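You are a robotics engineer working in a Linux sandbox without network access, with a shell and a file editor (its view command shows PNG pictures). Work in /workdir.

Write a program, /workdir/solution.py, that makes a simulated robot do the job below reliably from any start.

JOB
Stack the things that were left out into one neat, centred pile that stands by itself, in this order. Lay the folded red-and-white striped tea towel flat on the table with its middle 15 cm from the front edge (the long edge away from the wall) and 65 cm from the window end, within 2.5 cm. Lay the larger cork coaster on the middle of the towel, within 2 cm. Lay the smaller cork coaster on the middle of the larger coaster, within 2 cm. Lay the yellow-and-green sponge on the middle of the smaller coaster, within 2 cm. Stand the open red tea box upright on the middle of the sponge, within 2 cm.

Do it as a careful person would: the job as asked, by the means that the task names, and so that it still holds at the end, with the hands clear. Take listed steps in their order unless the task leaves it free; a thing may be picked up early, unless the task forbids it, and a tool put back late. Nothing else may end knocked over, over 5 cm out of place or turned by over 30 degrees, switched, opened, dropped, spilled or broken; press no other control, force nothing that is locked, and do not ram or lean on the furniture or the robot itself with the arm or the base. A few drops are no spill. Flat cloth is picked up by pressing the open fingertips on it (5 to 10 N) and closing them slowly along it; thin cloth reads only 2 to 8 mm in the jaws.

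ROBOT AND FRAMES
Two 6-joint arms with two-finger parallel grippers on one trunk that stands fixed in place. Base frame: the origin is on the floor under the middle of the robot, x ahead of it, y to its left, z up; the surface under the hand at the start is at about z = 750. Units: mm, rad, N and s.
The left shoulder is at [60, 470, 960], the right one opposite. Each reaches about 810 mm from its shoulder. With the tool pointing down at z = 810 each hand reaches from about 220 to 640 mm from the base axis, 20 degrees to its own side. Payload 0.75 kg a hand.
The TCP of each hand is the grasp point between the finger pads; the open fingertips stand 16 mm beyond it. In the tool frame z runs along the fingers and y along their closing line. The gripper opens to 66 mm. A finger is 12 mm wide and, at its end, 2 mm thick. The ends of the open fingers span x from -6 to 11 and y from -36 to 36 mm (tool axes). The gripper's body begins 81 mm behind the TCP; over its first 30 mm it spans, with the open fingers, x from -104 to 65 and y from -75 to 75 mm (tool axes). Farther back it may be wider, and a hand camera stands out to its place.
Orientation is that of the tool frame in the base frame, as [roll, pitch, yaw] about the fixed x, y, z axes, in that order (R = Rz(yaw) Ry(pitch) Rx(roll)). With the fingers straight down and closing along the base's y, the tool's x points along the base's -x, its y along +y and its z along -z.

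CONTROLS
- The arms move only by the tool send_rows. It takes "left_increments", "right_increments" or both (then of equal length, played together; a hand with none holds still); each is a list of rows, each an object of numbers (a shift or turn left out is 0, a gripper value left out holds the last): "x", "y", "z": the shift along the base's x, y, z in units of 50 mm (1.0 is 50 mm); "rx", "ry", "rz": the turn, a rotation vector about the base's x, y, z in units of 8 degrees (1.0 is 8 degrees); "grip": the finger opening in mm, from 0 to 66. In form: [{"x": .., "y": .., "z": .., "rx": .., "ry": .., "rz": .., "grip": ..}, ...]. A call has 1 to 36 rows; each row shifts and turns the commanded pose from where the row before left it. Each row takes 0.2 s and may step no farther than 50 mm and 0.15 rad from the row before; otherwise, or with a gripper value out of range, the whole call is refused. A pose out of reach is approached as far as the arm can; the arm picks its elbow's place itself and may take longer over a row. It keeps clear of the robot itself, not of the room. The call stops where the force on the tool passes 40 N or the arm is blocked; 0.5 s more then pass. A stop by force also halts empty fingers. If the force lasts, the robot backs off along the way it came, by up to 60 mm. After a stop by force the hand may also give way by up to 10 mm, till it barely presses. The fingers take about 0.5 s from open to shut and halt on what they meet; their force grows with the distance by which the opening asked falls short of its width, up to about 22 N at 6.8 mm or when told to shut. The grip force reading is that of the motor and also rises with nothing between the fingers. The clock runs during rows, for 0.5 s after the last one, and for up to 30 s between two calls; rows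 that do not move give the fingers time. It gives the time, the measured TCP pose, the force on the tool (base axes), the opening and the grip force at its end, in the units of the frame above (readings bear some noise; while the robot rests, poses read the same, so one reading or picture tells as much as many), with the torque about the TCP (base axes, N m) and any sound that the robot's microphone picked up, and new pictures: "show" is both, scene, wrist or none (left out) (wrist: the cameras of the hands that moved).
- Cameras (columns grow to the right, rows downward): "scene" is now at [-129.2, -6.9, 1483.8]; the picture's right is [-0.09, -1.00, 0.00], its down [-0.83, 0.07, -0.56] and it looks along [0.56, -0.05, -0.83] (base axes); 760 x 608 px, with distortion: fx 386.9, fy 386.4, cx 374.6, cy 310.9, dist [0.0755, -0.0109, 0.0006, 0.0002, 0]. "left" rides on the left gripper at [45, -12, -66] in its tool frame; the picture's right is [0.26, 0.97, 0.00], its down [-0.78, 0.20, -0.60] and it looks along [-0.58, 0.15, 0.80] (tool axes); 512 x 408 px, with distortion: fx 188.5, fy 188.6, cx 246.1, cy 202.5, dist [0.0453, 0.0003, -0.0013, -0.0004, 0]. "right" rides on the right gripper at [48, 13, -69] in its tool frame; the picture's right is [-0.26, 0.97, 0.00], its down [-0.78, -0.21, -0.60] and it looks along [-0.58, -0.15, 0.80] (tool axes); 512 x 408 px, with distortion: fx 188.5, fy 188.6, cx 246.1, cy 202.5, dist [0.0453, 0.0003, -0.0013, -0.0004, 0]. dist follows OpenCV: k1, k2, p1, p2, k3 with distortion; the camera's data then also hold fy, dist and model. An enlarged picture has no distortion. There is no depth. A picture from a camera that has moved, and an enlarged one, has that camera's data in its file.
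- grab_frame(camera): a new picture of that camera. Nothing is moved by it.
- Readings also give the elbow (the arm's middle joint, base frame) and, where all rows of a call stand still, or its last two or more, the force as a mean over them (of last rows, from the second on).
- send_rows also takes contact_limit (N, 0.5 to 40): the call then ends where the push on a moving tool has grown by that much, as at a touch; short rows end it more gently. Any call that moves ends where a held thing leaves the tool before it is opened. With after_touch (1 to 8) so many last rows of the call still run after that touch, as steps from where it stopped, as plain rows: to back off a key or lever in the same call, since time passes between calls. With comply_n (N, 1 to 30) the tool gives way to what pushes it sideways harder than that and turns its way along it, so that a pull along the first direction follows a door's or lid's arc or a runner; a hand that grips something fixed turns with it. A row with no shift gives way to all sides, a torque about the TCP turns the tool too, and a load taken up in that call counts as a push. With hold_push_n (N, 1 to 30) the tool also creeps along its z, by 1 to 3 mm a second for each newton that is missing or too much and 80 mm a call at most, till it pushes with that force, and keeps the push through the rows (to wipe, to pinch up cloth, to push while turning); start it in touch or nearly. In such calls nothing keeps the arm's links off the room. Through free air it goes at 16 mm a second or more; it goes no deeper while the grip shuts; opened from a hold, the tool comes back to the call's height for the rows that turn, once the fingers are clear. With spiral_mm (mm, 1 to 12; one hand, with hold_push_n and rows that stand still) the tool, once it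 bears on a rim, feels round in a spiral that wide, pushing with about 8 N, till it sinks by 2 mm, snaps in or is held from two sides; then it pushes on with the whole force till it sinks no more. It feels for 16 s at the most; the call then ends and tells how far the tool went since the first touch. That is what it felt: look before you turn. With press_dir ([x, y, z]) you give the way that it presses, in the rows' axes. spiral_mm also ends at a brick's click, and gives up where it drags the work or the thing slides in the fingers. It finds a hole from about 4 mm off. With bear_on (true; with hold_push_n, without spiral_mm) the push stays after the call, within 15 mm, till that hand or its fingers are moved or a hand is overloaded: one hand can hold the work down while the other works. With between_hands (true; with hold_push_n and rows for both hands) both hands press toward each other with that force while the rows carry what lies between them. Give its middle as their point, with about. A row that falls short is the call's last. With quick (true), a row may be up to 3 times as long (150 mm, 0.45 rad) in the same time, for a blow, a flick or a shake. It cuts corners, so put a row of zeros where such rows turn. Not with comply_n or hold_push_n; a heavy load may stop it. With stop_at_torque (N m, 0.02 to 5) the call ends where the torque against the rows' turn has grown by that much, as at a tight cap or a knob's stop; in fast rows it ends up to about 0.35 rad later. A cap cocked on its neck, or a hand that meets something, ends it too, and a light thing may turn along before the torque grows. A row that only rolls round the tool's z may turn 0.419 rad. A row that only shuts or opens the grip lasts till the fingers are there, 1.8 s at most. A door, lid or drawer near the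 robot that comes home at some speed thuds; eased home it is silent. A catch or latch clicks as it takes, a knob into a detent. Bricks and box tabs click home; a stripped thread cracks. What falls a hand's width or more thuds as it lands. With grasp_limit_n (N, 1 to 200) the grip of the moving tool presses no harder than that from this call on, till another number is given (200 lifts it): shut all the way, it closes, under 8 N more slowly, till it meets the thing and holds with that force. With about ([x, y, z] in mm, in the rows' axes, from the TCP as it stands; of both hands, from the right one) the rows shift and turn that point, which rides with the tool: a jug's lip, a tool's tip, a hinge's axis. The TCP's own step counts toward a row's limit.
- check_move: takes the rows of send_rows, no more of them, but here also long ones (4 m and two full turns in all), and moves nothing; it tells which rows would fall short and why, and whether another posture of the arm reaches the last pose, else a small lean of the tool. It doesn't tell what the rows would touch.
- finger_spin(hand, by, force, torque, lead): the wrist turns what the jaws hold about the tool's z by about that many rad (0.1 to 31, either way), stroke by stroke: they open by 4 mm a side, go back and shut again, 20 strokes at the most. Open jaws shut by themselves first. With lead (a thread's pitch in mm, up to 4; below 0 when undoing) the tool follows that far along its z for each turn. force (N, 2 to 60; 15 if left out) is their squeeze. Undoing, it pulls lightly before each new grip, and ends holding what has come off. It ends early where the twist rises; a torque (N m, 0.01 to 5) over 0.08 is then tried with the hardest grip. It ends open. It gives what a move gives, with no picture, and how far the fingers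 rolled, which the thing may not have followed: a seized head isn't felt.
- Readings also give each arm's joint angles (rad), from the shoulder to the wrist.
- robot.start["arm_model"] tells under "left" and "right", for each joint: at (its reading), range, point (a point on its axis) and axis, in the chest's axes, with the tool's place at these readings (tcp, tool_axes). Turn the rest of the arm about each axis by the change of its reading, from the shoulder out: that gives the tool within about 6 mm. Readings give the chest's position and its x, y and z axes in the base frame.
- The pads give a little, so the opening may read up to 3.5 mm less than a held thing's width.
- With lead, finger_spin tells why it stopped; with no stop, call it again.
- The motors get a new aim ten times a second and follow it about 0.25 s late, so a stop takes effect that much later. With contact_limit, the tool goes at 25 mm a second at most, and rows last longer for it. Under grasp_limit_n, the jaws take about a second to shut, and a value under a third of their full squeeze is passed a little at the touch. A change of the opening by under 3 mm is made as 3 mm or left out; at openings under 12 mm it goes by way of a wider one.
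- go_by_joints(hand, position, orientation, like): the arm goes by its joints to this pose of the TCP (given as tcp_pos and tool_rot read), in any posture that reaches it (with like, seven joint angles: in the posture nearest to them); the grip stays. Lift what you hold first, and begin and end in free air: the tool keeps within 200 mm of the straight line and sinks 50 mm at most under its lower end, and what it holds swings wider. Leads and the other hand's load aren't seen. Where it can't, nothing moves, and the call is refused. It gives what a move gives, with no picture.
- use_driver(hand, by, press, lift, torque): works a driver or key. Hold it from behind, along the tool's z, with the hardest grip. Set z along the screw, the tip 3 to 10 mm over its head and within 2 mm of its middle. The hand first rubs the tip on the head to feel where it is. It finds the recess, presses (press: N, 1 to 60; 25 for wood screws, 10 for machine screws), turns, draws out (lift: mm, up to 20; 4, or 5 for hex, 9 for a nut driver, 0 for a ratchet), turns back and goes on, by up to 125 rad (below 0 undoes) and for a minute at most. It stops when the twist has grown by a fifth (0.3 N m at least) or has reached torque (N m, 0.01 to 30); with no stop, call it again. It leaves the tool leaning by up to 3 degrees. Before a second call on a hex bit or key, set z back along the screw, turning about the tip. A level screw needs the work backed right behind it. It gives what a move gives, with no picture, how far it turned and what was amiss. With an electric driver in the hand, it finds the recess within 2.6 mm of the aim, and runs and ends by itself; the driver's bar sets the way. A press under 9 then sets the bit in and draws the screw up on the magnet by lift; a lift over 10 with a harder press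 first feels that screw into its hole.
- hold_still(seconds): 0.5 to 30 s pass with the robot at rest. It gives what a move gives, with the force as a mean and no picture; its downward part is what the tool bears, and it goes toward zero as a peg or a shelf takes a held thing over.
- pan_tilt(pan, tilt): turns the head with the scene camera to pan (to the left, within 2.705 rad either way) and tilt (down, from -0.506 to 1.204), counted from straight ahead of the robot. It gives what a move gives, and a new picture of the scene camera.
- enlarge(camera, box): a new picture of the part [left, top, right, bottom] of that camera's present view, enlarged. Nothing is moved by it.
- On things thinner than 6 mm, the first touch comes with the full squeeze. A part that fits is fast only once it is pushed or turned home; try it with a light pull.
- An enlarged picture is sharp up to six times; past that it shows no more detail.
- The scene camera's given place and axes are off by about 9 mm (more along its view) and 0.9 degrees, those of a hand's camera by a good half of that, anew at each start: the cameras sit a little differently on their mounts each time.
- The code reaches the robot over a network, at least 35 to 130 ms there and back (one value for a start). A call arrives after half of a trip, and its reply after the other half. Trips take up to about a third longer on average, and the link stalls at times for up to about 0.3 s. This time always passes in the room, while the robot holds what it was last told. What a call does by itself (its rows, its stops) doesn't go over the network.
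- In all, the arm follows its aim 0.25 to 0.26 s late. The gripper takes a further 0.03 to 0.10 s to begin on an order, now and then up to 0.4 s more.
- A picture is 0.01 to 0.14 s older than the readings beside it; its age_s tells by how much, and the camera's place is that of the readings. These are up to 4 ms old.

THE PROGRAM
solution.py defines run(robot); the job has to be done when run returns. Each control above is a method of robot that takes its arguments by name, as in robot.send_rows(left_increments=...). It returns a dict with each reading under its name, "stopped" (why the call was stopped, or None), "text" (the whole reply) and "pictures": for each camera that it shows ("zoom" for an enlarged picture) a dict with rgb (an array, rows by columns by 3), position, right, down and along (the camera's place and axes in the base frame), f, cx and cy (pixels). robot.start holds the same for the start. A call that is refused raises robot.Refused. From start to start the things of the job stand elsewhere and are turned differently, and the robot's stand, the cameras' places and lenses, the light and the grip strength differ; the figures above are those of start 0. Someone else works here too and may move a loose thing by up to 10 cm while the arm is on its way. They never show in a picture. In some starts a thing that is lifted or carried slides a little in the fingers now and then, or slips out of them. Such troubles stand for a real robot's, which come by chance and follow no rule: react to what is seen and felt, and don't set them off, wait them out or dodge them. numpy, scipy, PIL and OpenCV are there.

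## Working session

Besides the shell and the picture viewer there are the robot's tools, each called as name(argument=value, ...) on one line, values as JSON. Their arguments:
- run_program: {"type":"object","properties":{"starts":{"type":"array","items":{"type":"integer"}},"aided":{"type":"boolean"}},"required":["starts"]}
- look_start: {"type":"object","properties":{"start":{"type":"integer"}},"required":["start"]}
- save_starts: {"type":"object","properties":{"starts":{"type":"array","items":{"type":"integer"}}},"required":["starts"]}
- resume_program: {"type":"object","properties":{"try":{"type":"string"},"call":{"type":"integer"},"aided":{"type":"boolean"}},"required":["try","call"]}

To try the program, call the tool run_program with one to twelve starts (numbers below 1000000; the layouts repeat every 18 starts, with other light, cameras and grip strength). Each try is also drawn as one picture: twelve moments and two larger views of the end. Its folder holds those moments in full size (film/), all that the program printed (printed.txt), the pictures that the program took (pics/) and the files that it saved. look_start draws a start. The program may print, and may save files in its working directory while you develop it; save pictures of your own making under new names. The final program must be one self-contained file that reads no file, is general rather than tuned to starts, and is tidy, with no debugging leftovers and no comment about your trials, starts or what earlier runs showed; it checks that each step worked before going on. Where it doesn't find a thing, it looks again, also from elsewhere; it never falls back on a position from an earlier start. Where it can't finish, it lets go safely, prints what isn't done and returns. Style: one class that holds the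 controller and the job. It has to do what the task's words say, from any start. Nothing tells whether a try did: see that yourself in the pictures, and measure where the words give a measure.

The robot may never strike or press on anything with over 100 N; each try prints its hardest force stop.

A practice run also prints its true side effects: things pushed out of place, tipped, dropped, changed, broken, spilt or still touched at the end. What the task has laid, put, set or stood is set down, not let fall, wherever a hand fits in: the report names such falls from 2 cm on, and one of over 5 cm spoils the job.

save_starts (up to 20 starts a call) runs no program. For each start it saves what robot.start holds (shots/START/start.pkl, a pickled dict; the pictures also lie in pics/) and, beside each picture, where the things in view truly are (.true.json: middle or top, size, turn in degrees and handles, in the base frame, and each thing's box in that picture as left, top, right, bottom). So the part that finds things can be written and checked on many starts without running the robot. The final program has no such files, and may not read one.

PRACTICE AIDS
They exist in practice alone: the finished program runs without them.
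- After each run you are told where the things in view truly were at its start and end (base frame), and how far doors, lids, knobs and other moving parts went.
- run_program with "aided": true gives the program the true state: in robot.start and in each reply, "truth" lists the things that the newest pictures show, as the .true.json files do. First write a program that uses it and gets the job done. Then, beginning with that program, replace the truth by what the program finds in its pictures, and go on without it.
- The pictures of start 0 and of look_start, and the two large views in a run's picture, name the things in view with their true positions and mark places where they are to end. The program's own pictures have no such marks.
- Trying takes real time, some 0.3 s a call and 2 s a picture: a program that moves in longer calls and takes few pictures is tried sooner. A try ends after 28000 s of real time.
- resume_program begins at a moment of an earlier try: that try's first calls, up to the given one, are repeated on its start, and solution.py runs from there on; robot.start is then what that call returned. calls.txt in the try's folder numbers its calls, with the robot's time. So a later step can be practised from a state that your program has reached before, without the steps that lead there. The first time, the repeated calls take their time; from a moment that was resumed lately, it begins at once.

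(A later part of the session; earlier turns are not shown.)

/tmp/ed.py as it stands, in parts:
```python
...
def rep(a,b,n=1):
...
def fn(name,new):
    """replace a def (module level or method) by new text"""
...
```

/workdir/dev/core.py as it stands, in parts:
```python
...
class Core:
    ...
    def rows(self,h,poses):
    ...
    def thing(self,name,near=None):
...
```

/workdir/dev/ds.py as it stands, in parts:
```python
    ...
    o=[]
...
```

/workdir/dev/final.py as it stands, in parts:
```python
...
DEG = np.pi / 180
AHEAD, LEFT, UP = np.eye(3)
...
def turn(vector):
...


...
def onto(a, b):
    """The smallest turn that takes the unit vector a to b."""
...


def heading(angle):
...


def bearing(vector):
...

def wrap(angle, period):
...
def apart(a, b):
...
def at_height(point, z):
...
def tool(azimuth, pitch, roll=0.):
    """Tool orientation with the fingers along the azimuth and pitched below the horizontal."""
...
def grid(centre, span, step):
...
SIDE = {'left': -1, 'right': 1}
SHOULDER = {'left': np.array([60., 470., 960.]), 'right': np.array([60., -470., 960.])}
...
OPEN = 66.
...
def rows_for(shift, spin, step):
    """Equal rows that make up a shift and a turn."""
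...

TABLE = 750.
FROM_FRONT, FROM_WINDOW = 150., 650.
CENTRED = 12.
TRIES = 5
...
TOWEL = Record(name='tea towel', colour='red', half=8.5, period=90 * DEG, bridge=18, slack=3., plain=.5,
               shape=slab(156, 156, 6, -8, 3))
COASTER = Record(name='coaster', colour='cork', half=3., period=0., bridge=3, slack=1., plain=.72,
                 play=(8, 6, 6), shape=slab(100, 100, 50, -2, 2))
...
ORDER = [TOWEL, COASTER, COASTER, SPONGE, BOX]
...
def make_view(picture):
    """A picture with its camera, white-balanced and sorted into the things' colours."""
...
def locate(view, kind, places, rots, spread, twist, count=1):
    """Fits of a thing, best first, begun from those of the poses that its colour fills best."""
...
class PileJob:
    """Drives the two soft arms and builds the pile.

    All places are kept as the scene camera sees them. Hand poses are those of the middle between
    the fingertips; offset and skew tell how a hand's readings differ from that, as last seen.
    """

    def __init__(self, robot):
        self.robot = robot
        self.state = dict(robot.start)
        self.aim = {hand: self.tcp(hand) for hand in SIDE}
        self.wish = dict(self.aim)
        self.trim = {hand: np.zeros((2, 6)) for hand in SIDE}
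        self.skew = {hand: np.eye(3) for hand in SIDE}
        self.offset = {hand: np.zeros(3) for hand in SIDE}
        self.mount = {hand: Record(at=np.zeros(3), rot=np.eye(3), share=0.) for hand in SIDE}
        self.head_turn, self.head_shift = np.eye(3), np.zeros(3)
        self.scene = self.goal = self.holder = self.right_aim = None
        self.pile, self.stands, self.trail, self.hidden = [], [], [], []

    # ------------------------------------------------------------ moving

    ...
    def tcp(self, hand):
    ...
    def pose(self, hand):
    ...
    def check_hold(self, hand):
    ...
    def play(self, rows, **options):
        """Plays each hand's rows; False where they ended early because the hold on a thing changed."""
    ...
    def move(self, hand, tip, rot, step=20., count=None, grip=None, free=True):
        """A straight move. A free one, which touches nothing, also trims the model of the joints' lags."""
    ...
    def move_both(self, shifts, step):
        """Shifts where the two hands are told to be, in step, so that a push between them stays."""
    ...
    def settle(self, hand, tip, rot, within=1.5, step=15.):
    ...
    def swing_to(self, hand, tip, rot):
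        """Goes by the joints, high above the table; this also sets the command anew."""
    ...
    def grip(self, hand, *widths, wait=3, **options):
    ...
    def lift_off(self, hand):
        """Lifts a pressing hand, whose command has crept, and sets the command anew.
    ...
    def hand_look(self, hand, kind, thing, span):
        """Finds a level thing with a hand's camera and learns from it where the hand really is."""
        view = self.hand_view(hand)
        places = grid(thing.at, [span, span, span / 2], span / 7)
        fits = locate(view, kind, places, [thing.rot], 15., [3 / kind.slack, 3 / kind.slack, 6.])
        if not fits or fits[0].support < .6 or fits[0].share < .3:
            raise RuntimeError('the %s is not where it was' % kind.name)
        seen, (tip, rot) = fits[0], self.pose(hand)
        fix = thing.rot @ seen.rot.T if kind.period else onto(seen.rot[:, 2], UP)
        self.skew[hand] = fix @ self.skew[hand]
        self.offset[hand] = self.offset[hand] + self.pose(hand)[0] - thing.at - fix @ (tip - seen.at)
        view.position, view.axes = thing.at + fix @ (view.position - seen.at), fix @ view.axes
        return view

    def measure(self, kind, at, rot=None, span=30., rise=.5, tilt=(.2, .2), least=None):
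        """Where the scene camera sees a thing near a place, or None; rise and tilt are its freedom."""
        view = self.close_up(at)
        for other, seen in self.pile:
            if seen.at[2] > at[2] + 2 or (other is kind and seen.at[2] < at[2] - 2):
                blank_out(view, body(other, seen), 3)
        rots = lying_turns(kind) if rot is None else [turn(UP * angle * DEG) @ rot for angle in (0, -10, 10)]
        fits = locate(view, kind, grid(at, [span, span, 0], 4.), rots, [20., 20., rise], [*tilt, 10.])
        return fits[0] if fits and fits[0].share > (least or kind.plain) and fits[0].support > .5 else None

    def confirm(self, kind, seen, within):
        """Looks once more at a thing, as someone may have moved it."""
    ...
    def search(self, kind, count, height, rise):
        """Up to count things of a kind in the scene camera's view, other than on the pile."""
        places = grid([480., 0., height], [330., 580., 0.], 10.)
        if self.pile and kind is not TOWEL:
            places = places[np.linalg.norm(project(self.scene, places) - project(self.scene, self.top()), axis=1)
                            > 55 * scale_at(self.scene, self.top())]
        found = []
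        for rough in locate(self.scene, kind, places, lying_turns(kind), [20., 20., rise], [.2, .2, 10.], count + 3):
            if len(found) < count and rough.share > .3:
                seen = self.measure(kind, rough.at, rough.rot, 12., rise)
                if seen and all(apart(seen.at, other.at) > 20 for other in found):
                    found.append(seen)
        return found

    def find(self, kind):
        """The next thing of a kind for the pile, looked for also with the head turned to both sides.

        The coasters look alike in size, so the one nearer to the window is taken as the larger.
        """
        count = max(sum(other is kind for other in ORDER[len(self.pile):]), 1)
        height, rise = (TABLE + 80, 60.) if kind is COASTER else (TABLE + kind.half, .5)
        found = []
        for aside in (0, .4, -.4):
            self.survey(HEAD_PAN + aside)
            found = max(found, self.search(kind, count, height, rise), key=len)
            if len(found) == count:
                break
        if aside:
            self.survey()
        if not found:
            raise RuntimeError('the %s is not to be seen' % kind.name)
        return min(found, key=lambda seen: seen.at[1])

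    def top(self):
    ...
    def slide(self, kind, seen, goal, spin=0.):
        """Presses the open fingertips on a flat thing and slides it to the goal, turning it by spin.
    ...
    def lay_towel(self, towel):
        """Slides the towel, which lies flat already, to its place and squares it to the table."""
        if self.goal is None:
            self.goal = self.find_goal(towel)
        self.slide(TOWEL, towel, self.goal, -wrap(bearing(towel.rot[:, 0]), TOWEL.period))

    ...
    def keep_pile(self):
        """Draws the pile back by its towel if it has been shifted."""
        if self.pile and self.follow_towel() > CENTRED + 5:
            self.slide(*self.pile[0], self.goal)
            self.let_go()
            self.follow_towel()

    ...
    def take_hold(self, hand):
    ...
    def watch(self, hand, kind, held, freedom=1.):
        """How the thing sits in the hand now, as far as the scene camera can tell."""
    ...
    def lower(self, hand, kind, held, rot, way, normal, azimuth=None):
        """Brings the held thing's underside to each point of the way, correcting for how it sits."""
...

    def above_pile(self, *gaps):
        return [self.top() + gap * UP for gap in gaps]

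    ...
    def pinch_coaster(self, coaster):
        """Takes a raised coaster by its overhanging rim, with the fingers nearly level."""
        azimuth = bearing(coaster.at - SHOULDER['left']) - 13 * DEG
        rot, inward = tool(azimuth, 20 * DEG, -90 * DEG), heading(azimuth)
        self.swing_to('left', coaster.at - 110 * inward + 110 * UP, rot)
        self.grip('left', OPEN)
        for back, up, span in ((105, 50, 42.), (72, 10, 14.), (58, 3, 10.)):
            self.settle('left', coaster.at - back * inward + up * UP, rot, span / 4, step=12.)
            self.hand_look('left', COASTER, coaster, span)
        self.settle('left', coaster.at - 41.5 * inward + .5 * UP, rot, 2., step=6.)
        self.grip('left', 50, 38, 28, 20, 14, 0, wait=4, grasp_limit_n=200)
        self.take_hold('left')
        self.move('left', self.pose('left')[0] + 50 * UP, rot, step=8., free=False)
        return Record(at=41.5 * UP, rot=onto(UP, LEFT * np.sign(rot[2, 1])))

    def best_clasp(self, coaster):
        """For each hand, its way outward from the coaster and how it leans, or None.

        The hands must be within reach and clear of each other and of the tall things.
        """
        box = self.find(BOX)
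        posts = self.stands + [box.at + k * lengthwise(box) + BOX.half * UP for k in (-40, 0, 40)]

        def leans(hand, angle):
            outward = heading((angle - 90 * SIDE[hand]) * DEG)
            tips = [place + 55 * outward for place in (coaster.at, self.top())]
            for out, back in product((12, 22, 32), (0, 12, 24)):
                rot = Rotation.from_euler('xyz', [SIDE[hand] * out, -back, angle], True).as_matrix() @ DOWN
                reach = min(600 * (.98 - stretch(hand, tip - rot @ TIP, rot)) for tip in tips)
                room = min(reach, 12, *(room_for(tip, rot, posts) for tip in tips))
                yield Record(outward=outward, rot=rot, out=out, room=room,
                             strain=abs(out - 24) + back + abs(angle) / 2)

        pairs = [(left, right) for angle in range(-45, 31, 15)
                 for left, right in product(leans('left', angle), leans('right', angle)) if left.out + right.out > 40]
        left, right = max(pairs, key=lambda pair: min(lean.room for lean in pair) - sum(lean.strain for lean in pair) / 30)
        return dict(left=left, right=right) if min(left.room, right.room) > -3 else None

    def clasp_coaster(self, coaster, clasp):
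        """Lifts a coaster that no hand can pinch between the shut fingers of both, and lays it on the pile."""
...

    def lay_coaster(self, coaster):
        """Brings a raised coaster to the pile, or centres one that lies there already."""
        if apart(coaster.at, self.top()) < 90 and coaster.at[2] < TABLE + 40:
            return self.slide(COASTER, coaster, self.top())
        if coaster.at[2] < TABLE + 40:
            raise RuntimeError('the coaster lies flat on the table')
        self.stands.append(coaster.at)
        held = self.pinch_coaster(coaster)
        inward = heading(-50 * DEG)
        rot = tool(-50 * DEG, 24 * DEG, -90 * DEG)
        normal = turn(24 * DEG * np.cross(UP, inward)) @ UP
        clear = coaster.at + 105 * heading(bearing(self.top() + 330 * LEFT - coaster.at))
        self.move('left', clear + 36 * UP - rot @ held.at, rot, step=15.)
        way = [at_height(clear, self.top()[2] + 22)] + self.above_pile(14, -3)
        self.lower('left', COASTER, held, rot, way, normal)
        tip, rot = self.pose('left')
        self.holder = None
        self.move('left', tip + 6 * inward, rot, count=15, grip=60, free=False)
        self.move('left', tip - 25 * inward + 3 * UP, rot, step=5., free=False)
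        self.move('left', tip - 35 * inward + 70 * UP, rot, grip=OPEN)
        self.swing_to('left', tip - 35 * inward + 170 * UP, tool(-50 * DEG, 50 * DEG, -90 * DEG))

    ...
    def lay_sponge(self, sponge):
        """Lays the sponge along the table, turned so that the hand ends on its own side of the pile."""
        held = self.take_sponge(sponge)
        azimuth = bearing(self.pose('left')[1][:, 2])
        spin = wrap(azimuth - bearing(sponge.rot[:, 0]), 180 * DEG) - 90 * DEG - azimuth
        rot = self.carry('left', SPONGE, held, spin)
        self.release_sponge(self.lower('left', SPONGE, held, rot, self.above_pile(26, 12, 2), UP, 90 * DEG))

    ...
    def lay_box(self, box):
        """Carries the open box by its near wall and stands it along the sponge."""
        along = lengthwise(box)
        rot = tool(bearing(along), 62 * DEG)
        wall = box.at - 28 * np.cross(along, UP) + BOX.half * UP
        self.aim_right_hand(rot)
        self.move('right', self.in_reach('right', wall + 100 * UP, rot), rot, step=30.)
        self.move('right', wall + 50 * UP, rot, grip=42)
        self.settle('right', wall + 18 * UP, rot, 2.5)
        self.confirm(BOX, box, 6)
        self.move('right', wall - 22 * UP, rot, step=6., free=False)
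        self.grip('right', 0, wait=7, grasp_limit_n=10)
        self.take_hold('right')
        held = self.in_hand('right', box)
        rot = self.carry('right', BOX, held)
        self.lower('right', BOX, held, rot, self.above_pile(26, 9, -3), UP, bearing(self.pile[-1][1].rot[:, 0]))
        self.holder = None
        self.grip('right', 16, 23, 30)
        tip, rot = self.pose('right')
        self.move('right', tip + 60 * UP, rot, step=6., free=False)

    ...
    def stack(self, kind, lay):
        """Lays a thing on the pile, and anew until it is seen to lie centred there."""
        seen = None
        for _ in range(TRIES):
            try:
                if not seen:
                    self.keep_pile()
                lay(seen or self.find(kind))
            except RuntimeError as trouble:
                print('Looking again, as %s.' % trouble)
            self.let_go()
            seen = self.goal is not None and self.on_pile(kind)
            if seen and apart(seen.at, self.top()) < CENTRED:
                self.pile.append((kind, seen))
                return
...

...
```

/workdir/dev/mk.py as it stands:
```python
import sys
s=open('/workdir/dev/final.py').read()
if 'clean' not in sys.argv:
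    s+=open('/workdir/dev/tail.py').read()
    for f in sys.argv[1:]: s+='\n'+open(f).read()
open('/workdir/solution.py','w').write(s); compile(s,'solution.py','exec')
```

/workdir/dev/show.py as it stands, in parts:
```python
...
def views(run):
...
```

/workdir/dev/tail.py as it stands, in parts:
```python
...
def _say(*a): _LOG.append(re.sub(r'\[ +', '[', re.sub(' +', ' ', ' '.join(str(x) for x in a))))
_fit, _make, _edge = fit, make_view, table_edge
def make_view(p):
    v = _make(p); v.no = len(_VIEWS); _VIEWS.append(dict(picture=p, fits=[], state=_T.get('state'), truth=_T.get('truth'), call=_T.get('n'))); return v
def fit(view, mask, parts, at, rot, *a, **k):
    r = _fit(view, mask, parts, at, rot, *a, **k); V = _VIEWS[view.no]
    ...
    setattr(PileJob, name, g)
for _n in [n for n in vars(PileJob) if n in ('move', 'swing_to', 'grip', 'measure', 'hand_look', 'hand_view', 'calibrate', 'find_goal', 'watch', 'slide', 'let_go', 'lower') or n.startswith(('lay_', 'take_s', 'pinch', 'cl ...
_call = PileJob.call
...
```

```bash
cd /workdir; sed -n '/== clasp/,$p' runs/025_start11/log.txt | cut -c1-150 | head -48; python3 dev/show.py 4 380 025_start11 10-17
```

```text
== clasp_coaster <[415.9 62.5 767.7] yaw -1 tilt 0.4 sup 0.99 sh 0.99> l out [0. 1.] z [0. -37.5 -92.7] w 12 r out [0. -1.] z [19.3 37.5 -90.7] w 12
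 #12 swing_to l [291.4 127.8 937.5] [0.5 1. -0.6] F [3. -3. 8.] op 65.8 0.0 [48 3 110 19 52 39]
 #13 move l [291.1 126.7 887.9] [0.2 0. -0.2] F [4. -2. 8.] op 65.8 0.1 [48 8 115 21 43 35]
 v10 look tea towel off [11.9 1.2 -12.7] skew [-0.9 0.9 5.3] sup 0.76 sh 0.68 mount 0.66 [-3.5 0.2 3.2]
 #15 grip l [277.8 124.5 899.7] F [2. -4. 6.] op 0.0 25.8 [48 8 115 22 43 34]
 #16 swing_to r [291. -13.4 939.2] [0.1 -0.1 1.1] F [-6. -13. 0.] op 66.0 0.0 [63 16 93 0 46 60]
 #17 move r [290.8 -13.6 886.7] [-0.1 -0.4 -1.4] F [1. 2. 7.] op 66.0 0.1 [63 19 98 0 37 61]
 v11 look tea towel off [9.1 -3.4 4.2] skew [1. 0.1 -2.2] sup 0.74 sh 0.69 mount 0.69 [15. 6.5 -14.4]
 #19 grip r [281.4 -10. 881.6] F [-2. -4. 2.] op 0.0 26.1 [63 20 98 0 37 61]
 #20 move l [417. 140.9 877.1] [1. 1.4 -0.6] F [-15. 9. -1.] op 0.0 26.4 [34 26 91 22 54 16]
 #21 move r [416.3 -13.6 878.5] [0.4 0.9 0.7] F [-14. -14. -1.] op 0.0 25.1 [49 33 76 8 47 40]
 #22 move l [416.7 123.9 782.8] [0.8 -0.6 1.1] F [-11. 9. 6.] op 0.0 25.4 [35 37 92 27 42 11]
 #23 move r [417.2 0.6 782.8] [1.3 0.1 1. ] F [-10. -12. 5.] op 0.0 25.7 [50 43 77 10 36 38]
 v12 measure coaster exp [415.9 62.5 767.7] <[415.9 62.6 767.8] yaw -9 tilt 0.4 sup 1.00 sh 0.94> TRUE [426.0, 54.0, 770.0] yaw -74.0 tilt 0
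 #25 move l [417.8 121.7 769.1] [1.8 -2.8 7.4] F [-3. 4. 11.] op 0.0 26.1 [36 39 93 29 40 9]
 #26 move r [415.5 0.7 763.9] [-0.4 0.1 2.1] F [2. 1. 8.] op 0.0 25.6 [50 45 77 11 34 37]
 #27 both l [415.6 123.2 769.3] [-0.3 -1.3 1.4] F [12. -10. -8.]
 #27 both r [415.5 0.4 765.9] [-0.5 -0.2 2. ] F [11. 12. -8.]
 #28 both l [421.2 113.5 768. ] [5.2 6.9 0.1] F [-15. 20. 8.]
 #28 both r [418.2 15.1 764.1] [2.3 -3.3 0.3] F [-14. -21. 6.]
 #29 both l [423.6 112.7 785.7] [7.5 6.1 -0.2] F [6. 1. -9.]
 #29 both r [419. 14.7 777.4] [3.1 -3.6 -4.4] F [2. -2. -10.]
 v13 measure coaster exp [415.9 62.5 785.7] <[414. 69.4 785.3] yaw 1 tilt 2.8 sup 0.96 sh 0.58> TRUE [427.0, 61.0, 783.0] yaw -79.0 tilt 3
 #31 both l [347.6 98.2 784.4] [4.7 4.4 -0.8] F [14. -6. -6.]
 #31 both r [344.2 -0.9 776.1] [1.4 -6.6 -5. ] F [12. 11. -8.]
 v14 measure coaster exp [340.9 56.7 784.6] <[339.5 54.2 783.5] yaw 1 tilt 2.9 sup 0.96 sh 0.60> TRUE [352.0, 46.0, 782.0] yaw -78.0 tilt 3
 #33 both l [348.3 102. 774.7] [4.1 5.6 -1.6] F [4. 3. 6.]
 #33 both r [346.7 2.7 767.1] [2.5 -5.4 -5. ] F [-8. -21. 6.]
 v15 measure coaster exp [340.9 56.7 774.6] <[341.1 58. 773.6] yaw 2 tilt 2.3 sup 0.96 sh 0.60> TRUE [353.0, 50.0, 772.0] yaw -77.0 tilt 3
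 #35 both l [344.8 114.9 778.1] [0.5 -1.4 1.7] F [12. -12. -7.]
 #35 both r [343.1 -11.7 773. ] [-1.1 0. 0.8] F [8. 16. -7.]
== let_go
 #36 move l [345. 130.4 821.5] [0.4 -1.6 1.8] F [11. -11. -8.] op 0.0 25.6 [41 24 109 29 37 13]
 #37 move l [343.8 132. 949.3] [-1.2 1.6 -0.7] F [-3. 0. -10.] op 0.0 25.8 [41 10 101 20 56 25]
 #38 swing_to l [321. 429.2 1055.8] [1. -0.8 0.8] F [12. -3. 4.] op 0.0 25.6 [9 -16 107 -1 88 3]
 #39 move r [335.7 -29.5 814.9] [0.5 -0.8 -0. ] F [8. 13. -9.] op 0.0 25.4 [55 29 98 7 31 46]
 #40 move r [336.8 -28.4 953.1] [1.1 1.1 3.1] F [2. 1. -9.] op 0.0 26.0 [55 18 86 5 53 48]
 #41 swing_to r [320.2 -429.6 1054.6] [0.2 0.4 -0.4] F [12. 3. 4.] op 0.0 25.8 [8 -16 104 -1 92 6]
 v16 measure coaster exp [340.9 56.7 769.6] <[340.7 57.2 769.6] yaw 0 tilt 0.1 sup 0.98 sh 0.98> TRUE [352.0, 49.0, 770.0] yaw -79.0 tilt 0
t 120.9
```

View /workdir/pics/s.png

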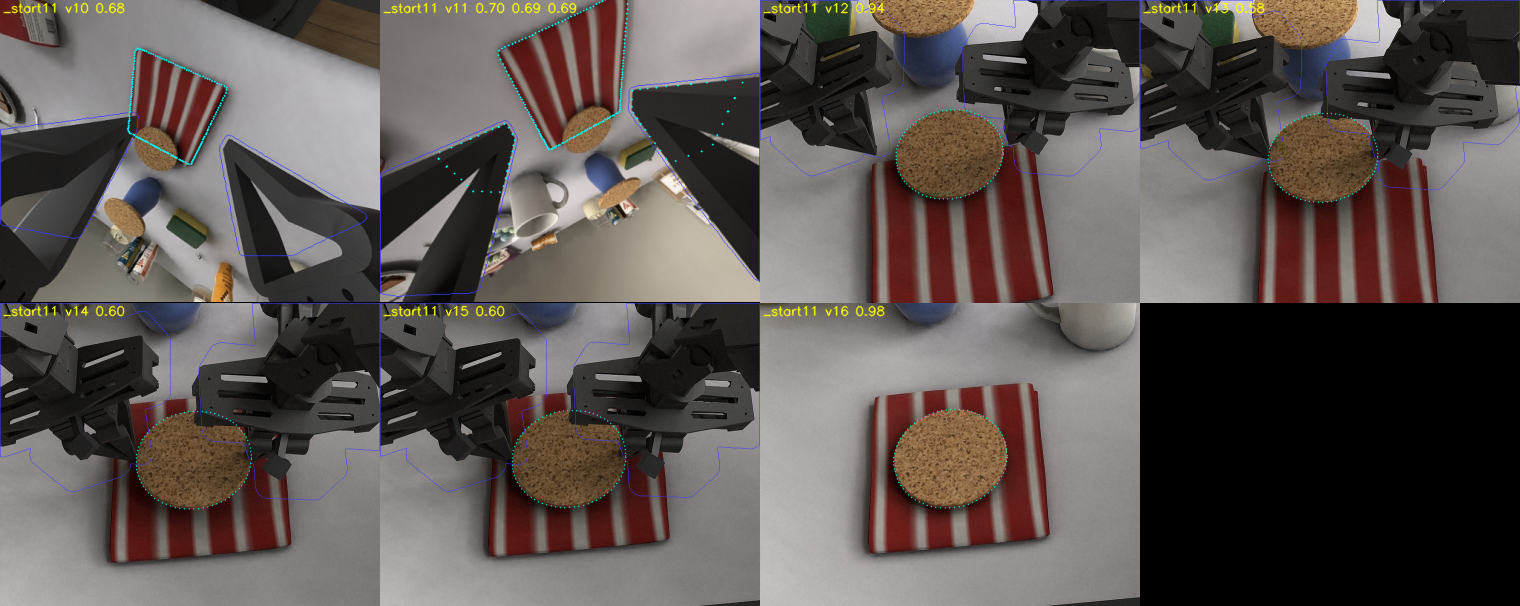

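```bash
cd /workdir; cat > dev/t14.py <<'E'
import sys,glob,re; sys.path.insert(0,'/workdir/dev')
from show import *
import final as F
for run in sorted(glob.glob('/workdir/runs/0[12]*/log.txt')):
    name=run.split('/')[-2]
    if not '019'<=name[:3]<='020': continue
    L=open(run).read().split('\n'); V=views(name); out=[]; low=None
    for i,l in enumerate(L):
        m=re.match(r' v(\d+) measure coaster exp \[(.*?)\]',l)
        if not m or not (L[i-1].startswith(' #') and 'swing_to' in L[i-1]): continue
        at=np.array(m[2].split(),float)
        v=V[int(m[1])]; w=F.make_view(v['picture'])
        if 'cam' not in v:
            v2=V[int(m[1])+1]
            if 'cam' not in v2: continue
            v=v2; w=F.make_view(v['picture'])
        w.position,w.axes=v['cam']
        def loc(kind,at):
            r=F.locate(w,kind,F.grid(at,[30,30,0],4.),[np.eye(3)],[20,20,.5],[.2,.2,10]); return r[0] if r else F.Record(share=0,at=at)
        if at[2]<772: s=loc(F.COASTER,at); b=loc(F.BOTH_COASTERS,s.at+[0,0,6]); out.append('ONE s%.2f b%.2f'%(s.share,b.share))
        else: b=loc(F.BOTH_COASTERS,at); s=loc(F.COASTER,at-[0,0,6]); t=loc(F.COASTER,at); out.append('TWO s%.2f b%.2f top%.2f'%(s.share,b.share,t.share))
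    print(name,out[:3])
E
python3 dev/t14.py
```

```text
019_start11 ['ONE s0.99 b0.56', 'TWO s0.57 b0.45 top0.61']
019_start41 ['ONE s0.97 b0.53', 'TWO s0.53 b0.79 top0.62']
019_start52 ['ONE s0.97 b0.56', 'TWO s0.68 b0.98 top0.99']
019_start53 ['ONE s0.99 b0.54', 'TWO s0.55 b0.71 top0.58']
020_start47 ['ONE s0.98 b0.55', 'TWO s0.54 b0.80 top0.57']
020_start54 ['ONE s0.92 b0.54', 'TWO s0.60 b0.61 top0.60', 'TWO s0.60 b0.62 top0.61']Traceback (most recent call last):
  File "/workdir/dev/t14.py", line 14, in <module>
    v2=V[int(m[1])+1]
       ~^^^^^^^^^^^^^
IndexError: list index out of range
```

```bash
cd /workdir; cat > /tmp/e.py <<'E'
import sys; sys.path.insert(0,'/workdir/dev')
from ed import *
rep("            if seen.at[2] > at[2] + 2 or (other is kind and seen.at[2] < at[2] - 2):","            if seen.at[2] > at[2] + 10 * (kind is not TOWEL) or other is kind is COASTER:")
rep("if seen.at[2] > at[2] + 10 * (kind is not TOWEL) or other is kind is COASTER:","if other is not TOWEL and kind in (TOWEL, other):") 
rep("if other is not TOWEL and kind in (TOWEL, other):","if other is not TOWEL and (kind is TOWEL or kind is other):")
rep('''                seen = self.measure(kind, rough.at, rough.rot, 12., rise)
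''','''                seen = self.measure(kind, rough.at, rough.rot, 12., rise)
                if not seen and self.dropped:
                    seen = self.measure(kind, rough.at, rough.rot, 12., rise, (12, 12), least=.45)
''')
rep('''        if not found:
            raise RuntimeError('the %s is not to be seen' % kind.name)
        return min(found, key=lambda seen: seen.at[1])''','''        if not found:
            raise RuntimeError('the %s is not to be seen' % kind.name)
        self.stands = self.stands or [seen.at for seen in found if kind is COASTER]
        return min(found, key=lambda seen: (seen.at[2] > RAISED, seen.at[1]))''')
rep("        The coasters look alike in size, so the one nearer to the window is taken as the larger.","        The coasters look alike in size, so the one nearer to the window is taken as the larger;\n        one that has left its stand comes first.")
rep("TABLE = 750.\n","TABLE = 750.\nRAISED = TABLE + 65\n")
rep("        self.pile, self.stands, self.trail, self.hidden = [], [], [], []\n","        self.pile, self.stands, self.trail, self.hidden = [], [], [], []\n        self.dropped = False\n")
rep("        fix = thing.rot @ seen.rot.T if kind.period else onto(seen.rot[:, 2], UP)","        fix = thing.rot @ seen.rot.T if kind.period else onto(seen.rot[:, 2], thing.rot[:, 2])")
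rep('"""Finds a level thing with a hand\'s camera','"""Finds a known thing with a hand\'s camera')
fn('lower','''    def lower(self, hand, kind, held, rot, normal, gaps, azimuth=None):
        """Lowers the held thing on to the pile by way of the gaps, correcting for how it sits."""
        for gap in gaps:
            rot = onto((rot @ held.rot)[:, 2], normal) @ rot
            if azimuth is not None:
                rot = turn(UP * wrap(azimuth - bearing((rot @ held.rot)[:, 0]), kind.period)) @ rot
            depth = -(kind.shape @ (rot @ held.rot)[2]).min()
            tip = self.top() + (depth + gap) * UP - rot @ held.at
            if gap == gaps[-1]:
                self.move(hand, tip, rot, step=4., free=False)
            else:
                self.settle(hand, tip, rot, 2.5)
                held = self.watch(hand, kind, held, 1. if gap == gaps[0] else .3)
        return held
''')
fn('above_pile','')
rep("rot, self.above_pile(26, 12, 2), UP, 90 * DEG))","rot, UP, (26, 12, 2), 90 * DEG))")
rep("rot, self.above_pile(26, 9, -3), UP, bearing","rot, UP, (26, 9, -3), bearing")
fn('clasp_coaster','''    def clasp_coaster(self, coaster):
        """Lifts a coaster that has no free rim between the shut fingers of both hands, and lays it on the pile."""
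        coaster = self.measure(COASTER, coaster.at, coaster.rot, 12., 4., (8, 8), least=.2) or coaster
        clasp = self.best_clasp(coaster)
        rims = {hand: 62 * onto(UP, coaster.rot[:, 2]) @ lean.outward for hand, lean in clasp.items()}
        for hand, lean in clasp.items():
            lookout = self.pile[0][1].at + 70 * lean.outward - 50 * AHEAD + 130 * UP
            self.swing_to(hand, lookout + 50 * UP, lean.rot)
            self.move(hand, lookout, lean.rot, grip=OPEN)
            self.hand_look(hand, *self.pile[0], 42.)
            self.grip(hand, 0, grasp_limit_n=200)
        self.move_both({hand: coaster.at + rims[hand] + 110 * UP - self.pose(hand)[0] for hand in SIDE}, 15.)
        for hand, lean in clasp.items():
            self.settle(hand, coaster.at + rims[hand] + 14 * UP, lean.rot, 2.5, step=12.)
        self.confirm(COASTER, coaster, 6)
        for hand, lean in clasp.items():
            self.move(hand, coaster.at + rims[hand] - 7 * UP, lean.rot, step=4., free=False)
        self.move_both({hand: UP * (self.tcp(hand)[0] - self.wish[hand][0]) for hand in SIDE}, 4.)
        self.move_both({hand: -20 * lean.outward for hand, lean in clasp.items()}, 3.)
        at = at_height(coaster.at, max(self.top()[2], coaster.at[2]) + 20)
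        self.move_both({hand: at - coaster.at - .8 * UP * rims[hand] for hand in SIDE}, 6.)
        for gap in (20, 9):
            seen = self.measure(COASTER, at, None, 20., 6., (5, 5), least=.2)
            if seen and seen.at[2] < at[2] - 14:
                raise RuntimeError('the coaster has not come along')
            shift, at = self.top() + gap * UP - (seen.at if seen else at), self.top() + gap * UP
            self.move_both(dict.fromkeys(SIDE, shift), 6.)
        self.move_both({hand: 22 * lean.outward for hand, lean in clasp.items()}, 4.)
        self.dropped = False
''')
fn('lay_coaster','''    def lay_coaster(self, coaster):
        """Lays a coaster down far rim first and draws the fingers out from it."""
        if coaster.at[2] < RAISED:
            return self.clasp_coaster(coaster)
        held = self.pinch_coaster(coaster)
        inward = heading(-50 * DEG)
        rot = tool(-50 * DEG, 24 * DEG, -90 * DEG)
        self.move('left', at_height(self.top(), self.pose('left')[0][2] - 20) - rot @ held.at, rot, step=15.)
        self.lower('left', COASTER, held, rot, turn(24 * DEG * np.cross(UP, inward)) @ UP, (90, 14, -3))
        tip, rot = self.pose('left')
        self.holder, self.dropped = None, False
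        self.move('left', tip + 6 * inward, rot, count=15, grip=60, free=False)
        self.move('left', tip - 25 * inward + 3 * UP, rot, step=5., free=False)
        self.move('left', tip - 35 * inward + 70 * UP, rot, grip=OPEN)
        self.swing_to('left', tip - 35 * inward + 170 * UP, tool(-50 * DEG, 50 * DEG, -90 * DEG))
''')
rep("""        self.take_hold('left')
        self.move('left', self.pose('left')[0] + 50 * UP""","""        self.take_hold('left')
        self.dropped = True
        self.move('left', self.pose('left')[0] + 50 * UP""")
rep("        return dict(left=left, right=right) if min(left.room, right.room) > -3 else None\n","""        if min(left.room, right.room) < -3:
            raise RuntimeError('the hands have no room at the coaster')
        return dict(left=left, right=right)
""")
rep("and how it leans, or None.","and how it leans.")
rep("            if seen and apart(seen.at, self.top()) < CENTRED:","            if seen and apart(seen.at, self.top()) < CENTRED and not self.dropped:")
# slide is for the towel only
fn('slide','''    def slide_towel(self, towel, spin=0.):
        """Presses the open fingertips on the towel and slides it to its place, turning it by spin.

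        A towel that already bears something is pressed on its border.
        """
        azimuth, top = bearing(self.goal - SHOULDER['left']) - spin, towel.at + TOWEL.half * UP
        if self.pile[1:]:
            azimuth += wrap(bearing(towel.rot[:, 0]) - azimuth, TOWEL.period)
            top = top - 66 * heading(azimuth)
        rot = tool(azimuth, 78 * DEG)
        self.swing_to('left', top + 140 * UP, rot)
        if self.pile[1:]:
            self.hand_look('left', TOWEL, towel, 42.)
        self.move('left', top + 15 * UP, rot, grip=OPEN)
        towel = self.confirm(TOWEL, towel, 10)
        pressing = dict(hold_push_n=6, press_dir=[0, 0, -1])
        try:
            self.play({'left': [{}] * 8}, **pressing)
            for _ in range(3):
                tip, rot = self.pose('left')
                self.play({'left': rows_for(at_height(self.goal - towel.at, 0), UP * spin, 10.) + [{}]}, **pressing)
                moved = at_height(self.pose('left')[0] - tip, 0)
                towel, spin = self.measure(TOWEL, towel.at + moved, turn(UP * spin) @ towel.rot, least=.25), 0.
                if not towel or apart(towel.at, self.goal) < 5:
                    break
        finally:
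            self.lift_off('left')
''')
rep("self.slide(TOWEL, towel, self.goal, -wrap","self.slide_towel(towel, -wrap")
rep("self.slide(*self.pile[0], self.goal)","self.slide_towel(self.pile[0][1])")
E
python3 /tmp/e.py; sed -i "s/'watch', 'slide',/'watch', 'slide_towel',/" dev/tail.py; grep -n "def measure" -A10 dev/final.py; grep -n "def lower" -A20 dev/final.py | tail -8; cat dev/ed.py
```

```text
617:    def measure(self, kind, at, rot=None, span=30., rise=.5, tilt=(.2, .2), least=None):
618-        """Where the scene camera sees a thing near a place, or None; rise and tilt are its freedom."""
619-        view = self.close_up(at)
620-        for other, seen in self.pile:
621-            if other is not TOWEL and (kind is TOWEL or kind is other):
622-                blank_out(view, body(other, seen), 3)
623-        rots = lying_turns(kind) if rot is None else [turn(UP * angle * DEG) @ rot for angle in (0, -10, 10)]
624-        fits = locate(view, kind, grid(at, [span, span, 0], 4.), rots, [20., 20., rise], [*tilt, 10.])
625-        return fits[0] if fits and fits[0].share > (least or kind.plain) and fits[0].support > .5 else None
626-
627-    def confirm(self, kind, seen, within):
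821-        return held
822-
823-    # ------------------------------------------------------------ coasters
824-
825-    def pinch_coaster(self, coaster):
826-        """Takes a raised coaster by its overhanging rim, with the fingers nearly level."""
827-        azimuth = bearing(coaster.at - SHOULDER['left']) - 13 * DEG
828-        rot, inward = tool(azimuth, 20 * DEG, -90 * DEG), heading(azimuth)
import re
P='/workdir/dev/final.py'
def rep(a,b,n=1):
    s=open(P).read(); assert s.count(a)>=1,('missing',a[:60]); assert n==0 or s.count(a)==n,('count',s.count(a),a[:60]); open(P,'w').write(s.replace(a,b))
def fn(name,new):
    """replace a def (module level or method) by new text"""
    s=open(P).read(); m=re.search(r'^( *)def %s\(.*\n'%name,s,re.M); assert m,name; ind=m.group(1)
    e=re.compile(r'\n+(?= {0,%d}[^ \n)])'%len(ind)).search(s,m.end()); end=e.start()+1 if e else len(s)
    new=new.strip('\n')
    if not new: end=e.end()
    open(P,'w').write(s[:m.start()]+(new+'\n' if new else '')+s[end:])
```

```bash
cd /workdir; sed -i 's/self\.dropped/self.underway/g' dev/final.py; python3 - <<'E'
import sys; sys.path.insert(0,'/workdir/dev')
from ed import *
rep("offset and skew tell how a hand's readings differ from that, as last seen.\n","offset and skew tell how a hand's readings differ from that, as last seen.\n    A coaster is underway from when it leaves its stand until it is set down; falling doesn't count.\n")
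E
cat > dev/x6.py <<'E'
def EXPERIMENT(job):
    rng = np.random.RandomState(int(abs(job.tcp('left')[0].sum()) * 10))
    done, play = set(), job.play
    def slipping(rows, **k):
        own = rows.get('left', [])
        if job.holder == 'left' and job.underway and len(own) > 11 and len(job.pile) not in done:
            done.add(len(job.pile)); n = int(rng.uniform(.3, .95) * len(own)); _say('== opening in row', n, 'of', len(own))
            own[n]['grip'] = 14.; play({'left': own[:n + 3]}); job.aim['left'] = job.tcp('left'); job.grip('left', 0)
            job.check_hold('left')
        return play(rows, **k)
    job.play = slipping
    del ORDER[3:]
    job.run()
E
python3 dev/mk.py dev/x6.py
```

```text
(no output)
```

run_program(starts=[54,55,58,9,25,28], aided=true)

```text
start 54: the program ran to its end; ended at 86 s after 91 calls; force stops 0; side effects: mat was dropped, not set down; coaster was let fall 8 cm into its place; picture: runs/026_start54/film.png
truly, at the start (base frame, mm): folded tea towel middle [289.0, 324.0, 758.0], turned 66.0 degrees; table top [580.0, 150.0, 750.0], turned -90.0 degrees; coaster middle [500.0, -100.0, 848.0], turned -90.0 degrees; coaster middle [550.0, 70.0, 853.0], turned -90.0 degrees; sponge middle [575.0, 260.0, 766.0]; tea box middle [395.0, -156.0, 789.0], turned -90.0 degrees; milk jug middle [568.0, 70.0, 800.0], turned 0.0 degrees; mug middle [510.0, -82.0, 797.0], turned 90.0 degrees; mug middle [520.0, 445.0, 797.0], turned 110.0 degrees; blue ice cream ball middle [563.0, -220.0, 779.0], turned -10.0 degrees; green ice cream ball middle [581.0, -188.0, 779.0], turned -50.0 degrees; blue ice cream ball middle [580.0, -208.0, 767.0], turned 110.0 degrees; green ice cream ball middle [578.0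, -233.0, 767.0], turned 150.0 degrees; green ice cream ball middle [618.0, -188.0, 779.0], turned -90.0 degrees; small bowl middle [600.0, -220.0, 773.0], turned -90.0 degrees
truly, at the end (base frame, mm): folded tea towel middle [354.0, 48.0, 758.0], turned 89.0 degrees; table top [580.0, 150.0, 750.0], turned -90.0 degrees; coaster middle [457.0, -48.0, 788.0], turned 164.0 degrees; coaster middle [550.0, 70.0, 853.0], turned -90.0 degrees; sponge middle [575.0, 260.0, 766.0]; tea box middle [395.0, -156.0, 789.0], turned -90.0 degrees; mug middle [520.0, 445.0, 797.0], turned 110.0 degrees; tall glass middle [540.0, 550.0, 825.0], turned -90.0 degrees; paper straw middle [495.0, 680.0, 858.0], turned 145.0 degrees; paper straw middle [502.0, 686.0, 858.0], turned 134.0 degrees; cocoa biscuit middle [555.0, -459.0, 761.0], turned -90.0 degrees; pint glass middle [520.0, 661.0, 825.0], turned -90.0 degrees; cocoa biscuit middle [555.0, -511.0, 761.0], turned -86.0 degrees; side plate middle [575.0, -485.0, 760.0], turned -90.0 degrees; cocoa biscuit middle [595.0, -459.0, 761.0], turned -94.0 degrees; cocoa biscuit middle [595.0, -511.0, 761.0], turned -86.0 degrees
Looking again, as the left hand has lost its hold.
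Looking again, as the hands have no room at the coaster.
Looking again, as the hands have no room at the coaster.
Looking again, as the hands have no room at the coaster.
Looking again, as the hands have no room at the coaster.
Not done, as the coaster does not come to its place.
Not in its place: coaster.
Not in its place: coaster.

start 55: the program ran to its end; ended at 194 s after 140 calls; force stops 0; side effects: coaster was dropped, not set down; mat was dropped, not set down; coaster was let fall 10 cm into its place; coaster was let fall 11 cm into its place; picture: runs/026_start55/film.png
truly, at the start (base frame, mm): folded tea towel middle [327.0, 249.0, 758.0], turned -161.0 degrees; table top [630.0, 150.0, 750.0], turned -90.0 degrees; coaster middle [550.0, -100.0, 848.0], turned -90.0 degrees; coaster middle [600.0, 70.0, 853.0], turned -90.0 degrees; sponge middle [517.0, 289.0, 766.0]; tea box middle [394.0, -282.0, 789.0], turned -90.0 degrees; mug middle [560.0, -82.0, 797.0], turned 90.0 degrees; blue ice cream ball middle [613.0, -220.0, 779.0], turned -10.0 degrees; green ice cream ball middle [631.0, -188.0, 779.0], turned -50.0 degrees; milk jug middle [618.0, 70.0, 800.0], turned 0.0 degrees; blue ice cream ball middle [630.0, -208.0, 767.0], turned 110.0 degrees; small bowl middle [650.0, -220.0, 773.0], turned -90.0 degrees; green ice cream ball middle [668.0, -188.0, 779.0], turned -90.0 degrees; green ice cream ball middle [650.0, -220.0, 767.0], turned -90.0 degrees; green ice cream ball middle [649.0, -245.0, 767.0], turned -50.0 degrees; green ice cream ball middle [671.0, -208.0, 767.0], turned 30.0 degrees
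truly, at the end (base frame, mm): folded tea towel middle [404.0, 39.0, 758.0], turned -166.0 degrees; table top [630.0, 150.0, 750.0], turned -90.0 degrees; coaster middle [396.0, 34.0, 770.0], turned -81.0 degrees; coaster middle [513.0, 2.0, 764.0], turned 16.0 degrees; sponge middle [517.0, 289.0, 766.0]; tea box middle [394.0, -282.0, 789.0], turned -90.0 degrees; mug middle [570.0, 445.0, 797.0], turned 110.0 degrees; tall glass middle [590.0, 550.0, 825.0], turned -90.0 degrees; cocoa biscuit middle [605.0, -459.0, 761.0], turned -90.0 degrees; pint glass middle [569.0, 661.0, 825.0], turned -90.0 degrees; cocoa biscuit middle [605.0, -511.0, 761.0], turned -86.0 degrees; side plate middle [625.0, -485.0, 760.0], turned -90.0 degrees; cocoa biscuit middle [645.0, -459.0, 761.0], turned -94.0 degrees
Looking again, as the tea towel is not where it was.
Looking again, as the left hand has lost its hold.
Looking again, as the left hand has lost its hold.
The pile stands.

start 58: the program ran to its end; ended at 336 s after 224 calls; force stops 0; side effects: coaster was dropped, not set down; mat was dropped, not set down; coaster was let fall 9 cm into its place; coaster was let fall 10 cm into its place; picture: runs/026_start58/film.png
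truly, at the start (base frame, mm): folded tea towel middle [378.0, 308.0, 758.0], turned 117.0 degrees; table top [630.0, 150.0, 750.0], turned -90.0 degrees; coaster middle [550.0, -100.0, 848.0], turned -90.0 degrees; coaster middle [600.0, 70.0, 853.0], turned -90.0 degrees; sponge middle [609.0, 296.0, 766.0]; tea box middle [466.0, -229.0, 789.0], turned -90.0 degrees; mug middle [560.0, -82.0, 797.0], turned 90.0 degrees; milk jug middle [618.0, 70.0, 800.0], turned 0.0 degrees; blue ice cream ball middle [613.0, -220.0, 779.0], turned -10.0 degrees; green ice cream ball middle [631.0, -188.0, 779.0], turned -50.0 degrees; blue ice cream ball middle [630.0, -208.0, 767.0], turned 110.0 degrees; mug middle [570.0, 445.0, 797.0], turned 110.0 degrees; green ice cream ball middle [628.0, -233.0, 767.0], turned 150.0 degrees; small bowl middle [650.0, -220.0, 773.0], turned -90.0 degrees; green ice cream ball middle [668.0, -188.0, 779.0], turned -90.0 degrees; green ice cream ball middle [650.0, -221.0, 767.0], turned -90.0 degrees
truly, at the end (base frame, mm): folded tea towel middle [396.0, 33.0, 758.0], turned 96.0 degrees; table top [630.0, 150.0, 750.0], turned -90.0 degrees; coaster middle [385.0, 38.0, 770.0], turned -78.0 degrees; coaster middle [495.0, -3.0, 765.0], turned 53.0 degrees; sponge middle [609.0, 296.0, 766.0]; tea box middle [466.0, -229.0, 789.0], turned -90.0 degrees; mug middle [570.0, 445.0, 797.0], turned 110.0 degrees; tall glass middle [590.0, 550.0, 825.0], turned -90.0 degrees; pint glass middle [570.0, 661.0, 825.0], turned -90.0 degrees; cocoa biscuit middle [605.0, -459.0, 761.0], turned -90.0 degrees; cocoa biscuit middle [605.0, -511.0, 761.0], turned -86.0 degrees
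Looking again, as the left hand has lost its hold.
Looking again, as the coaster has not come along.
Looking again, as the coaster has not come along.
Looking again, as the coaster has not come along.
Looking again, as the left hand has lost its hold.
The pile stands.

start 9: the program ran to its end; ended at 132 s after 104 calls; force stops 0; side effects: mat was dropped, not set down; coaster was let fall 12 cm into its place; picture: runs/026_start9/film.png
truly, at the start (base frame, mm): folded tea towel middle [412.0, 314.0, 758.0], turned -76.0 degrees; table top [680.0, 150.0, 750.0], turned -90.0 degrees; coaster middle [600.0, -100.0, 848.0], turned -90.0 degrees; coaster middle [650.0, 70.0, 853.0], turned -90.0 degrees; sponge middle [581.0, 247.0, 766.0]; tea box middle [335.0, -327.0, 789.0], turned -90.0 degrees; mug middle [610.0, -82.0, 797.0], turned 90.0 degrees; milk jug middle [668.0, 70.0, 800.0], turned 0.0 degrees; blue ice cream ball middle [663.0, -220.0, 779.0], turned -10.0 degrees; green ice cream ball middle [681.0, -188.0, 779.0], turned -50.0 degrees; blue ice cream ball middle [680.0, -208.0, 767.0], turned 110.0 degrees
truly, at the end (base frame, mm): folded tea towel middle [449.0, 44.0, 758.0], turned -90.0 degrees; table top [680.0, 150.0, 750.0], turned -90.0 degrees; coaster middle [499.0, 8.0, 770.0], turned -86.0 degrees; coaster middle [650.0, 70.0, 853.0], turned -90.0 degrees; sponge middle [581.0, 247.0, 766.0]; tea box middle [335.0, -327.0, 789.0], turned -90.0 degrees; window handle middle [296.0, -699.0, 1287.0], turned to 0.0 degrees (shut 0.0, open 90.0); mug middle [620.0, 445.0, 797.0], turned 110.0 degrees; tall glass middle [640.0, 550.0, 825.0], turned -90.0 degrees
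truly, parts that move: window handle turns from 0 (shut) to 90 (open) degrees: 0 at the start, 0 to 0 on the way, 0 at the end
Looking again, as the left hand has lost its hold.
Looking again, as the tea towel is not where it was.
Looking again, as the tea towel is not where it was.
Looking again, as the tea towel is not where it was.
Looking again, as the tea towel is not where it was.
Not done, as the coaster does not come to its place.
Not in its place: coaster.
Not in its place: coaster.

start 25: the program ran to its end; ended at 245 s after 201 calls; force stops 0; side effects: coaster was dropped, not set down; mat was dropped, not set down; coaster was let fall 10 cm into its place; coaster was let fall 9 cm into its place; picture: runs/026_start25/film.png
truly, at the start (base frame, mm): folded tea towel middle [370.0, 250.0, 758.0], turned -90.0 degrees; table top [630.0, 150.0, 750.0], turned -90.0 degrees; coaster middle [550.0, -100.0, 848.0], turned -90.0 degrees; coaster middle [600.0, 70.0, 853.0], turned -90.0 degrees; sponge middle [593.0, 177.0, 766.0]; tea box middle [421.0, -113.0, 789.0], turned -90.0 degrees; mug middle [560.0, -82.0, 797.0], turned 90.0 degrees; mug middle [570.0, 445.0, 797.0], turned 110.0 degrees; blue ice cream ball middle [613.0, -220.0, 779.0], turned -10.0 degrees; green ice cream ball middle [631.0, -188.0, 779.0], turned -50.0 degrees; milk jug middle [618.0, 70.0, 800.0], turned 0.0 degrees; blue ice cream ball middle [630.0, -208.0, 767.0], turned 110.0 degrees; small bowl middle [650.0, -220.0, 773.0], turned -90.0 degrees; green ice cream ball middle [650.0, -221.0, 767.0], turned -90.0 degrees; green ice cream ball middle [668.0, -188.0, 779.0], turned -90.0 degrees; green ice cream ball middle [649.0,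 -245.0, 767.0], turned -50.0 degrees
truly, at the end (base frame, mm): folded tea towel middle [398.0, 50.0, 758.0], turned -91.0 degrees; table top [630.0, 150.0, 750.0], turned -90.0 degrees; coaster middle [400.0, 46.0, 770.0], turned -77.0 degrees; coaster middle [552.0, 85.0, 798.0], turned -116.0 degrees; sponge middle [593.0, 177.0, 766.0]; tea box middle [421.0, -113.0, 789.0], turned -90.0 degrees; mug middle [570.0, 445.0, 797.0], turned 110.0 degrees; tall glass middle [590.0, 550.0, 825.0], turned -90.0 degrees; cocoa biscuit middle [605.0, -459.0, 761.0], turned -90.0 degrees; pint glass middle [570.0, 661.0, 825.0], turned -90.0 degrees; cocoa biscuit middle [605.0, -511.0, 761.0], turned -86.0 degrees; side plate middle [625.0, -485.0, 760.0], turned -90.0 degrees; cocoa biscuit middle [645.0, -459.0, 761.0], turned -94.0 degrees
truly, parts that move: window handle turns from 0 (shut) to 90 (open) degrees: 0 at the start, 0 to 0 on the way, 0 at the end
Looking again, as the left hand has lost its hold.
Looking again, as the left hand has lost its hold.
Looking again, as a pose is out of reach.
Looking again, as a pose is out of reach.
Looking again, as a pose is out of reach.
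Looking again, as a pose is out of reach.
Not done, as the coaster does not come to its place.
Not in its place: coaster.

start 28: the program ran to its end; ended at 116 s after 93 calls; force stops 0; side effects: mat was dropped, not set down; coaster was let fall 11 cm into its place; picture: runs/026_start28/film.png
truly, at the start (base frame, mm): folded tea towel middle [402.0, 191.0, 758.0], turned 7.0 degrees; table top [680.0, 150.0, 750.0], turned -90.0 degrees; coaster middle [600.0, -100.0, 848.0], turned -90.0 degrees; coaster middle [650.0, 70.0, 853.0], turned -90.0 degrees; sponge middle [647.0, 310.0, 766.0]; tea box middle [454.0, -124.0, 789.0], turned -90.0 degrees; mug middle [610.0, -82.0, 797.0], turned 90.0 degrees; mug middle [620.0, 445.0, 797.0], turned 110.0 degrees; milk jug middle [668.0, 70.0, 800.0], turned 0.0 degrees; blue ice cream ball middle [663.0, -220.0, 779.0], turned -10.0 degrees; green ice cream ball middle [681.0, -188.0, 779.0], turned -50.0 degrees; small bowl middle [700.0, -220.0, 773.0], turned -90.0 degrees; green ice cream ball middle [718.0, -188.0, 779.0], turned -90.0 degrees; green ice cream ball middle [700.0, -220.0, 767.0], turned -90.0 degrees; green ice cream ball middle [699.0, -245.0, 767.0], turned -50.0 degrees
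truly, at the end (base frame, mm): folded tea towel middle [448.0, 50.0, 758.0], turned 0.0 degrees; table top [680.0, 150.0, 750.0], turned -90.0 degrees; coaster middle [497.0, 22.0, 770.0], turned -86.0 degrees; coaster middle [650.0, 70.0, 853.0], turned -90.0 degrees; sponge middle [647.0, 310.0, 766.0]; tea box middle [454.0, -124.0, 789.0], turned -90.0 degrees; mug middle [620.0, 445.0, 797.0], turned 110.0 degrees; paper straw middle [595.0, 680.0, 858.0], turned 145.0 degrees; tall glass middle [640.0, 550.0, 825.0], turned -90.0 degrees
Looking again, as the left hand has lost its hold.
Looking again, as the tea towel is not where it was.
Looking again, as the tea towel is not where it was.
Looking again, as the tea towel is not where it was.
Looking again, as the tea towel is not where it was.
Not done, as the coaster does not come to its place.
Not in its place: coaster.
Not in its place: coaster.
```

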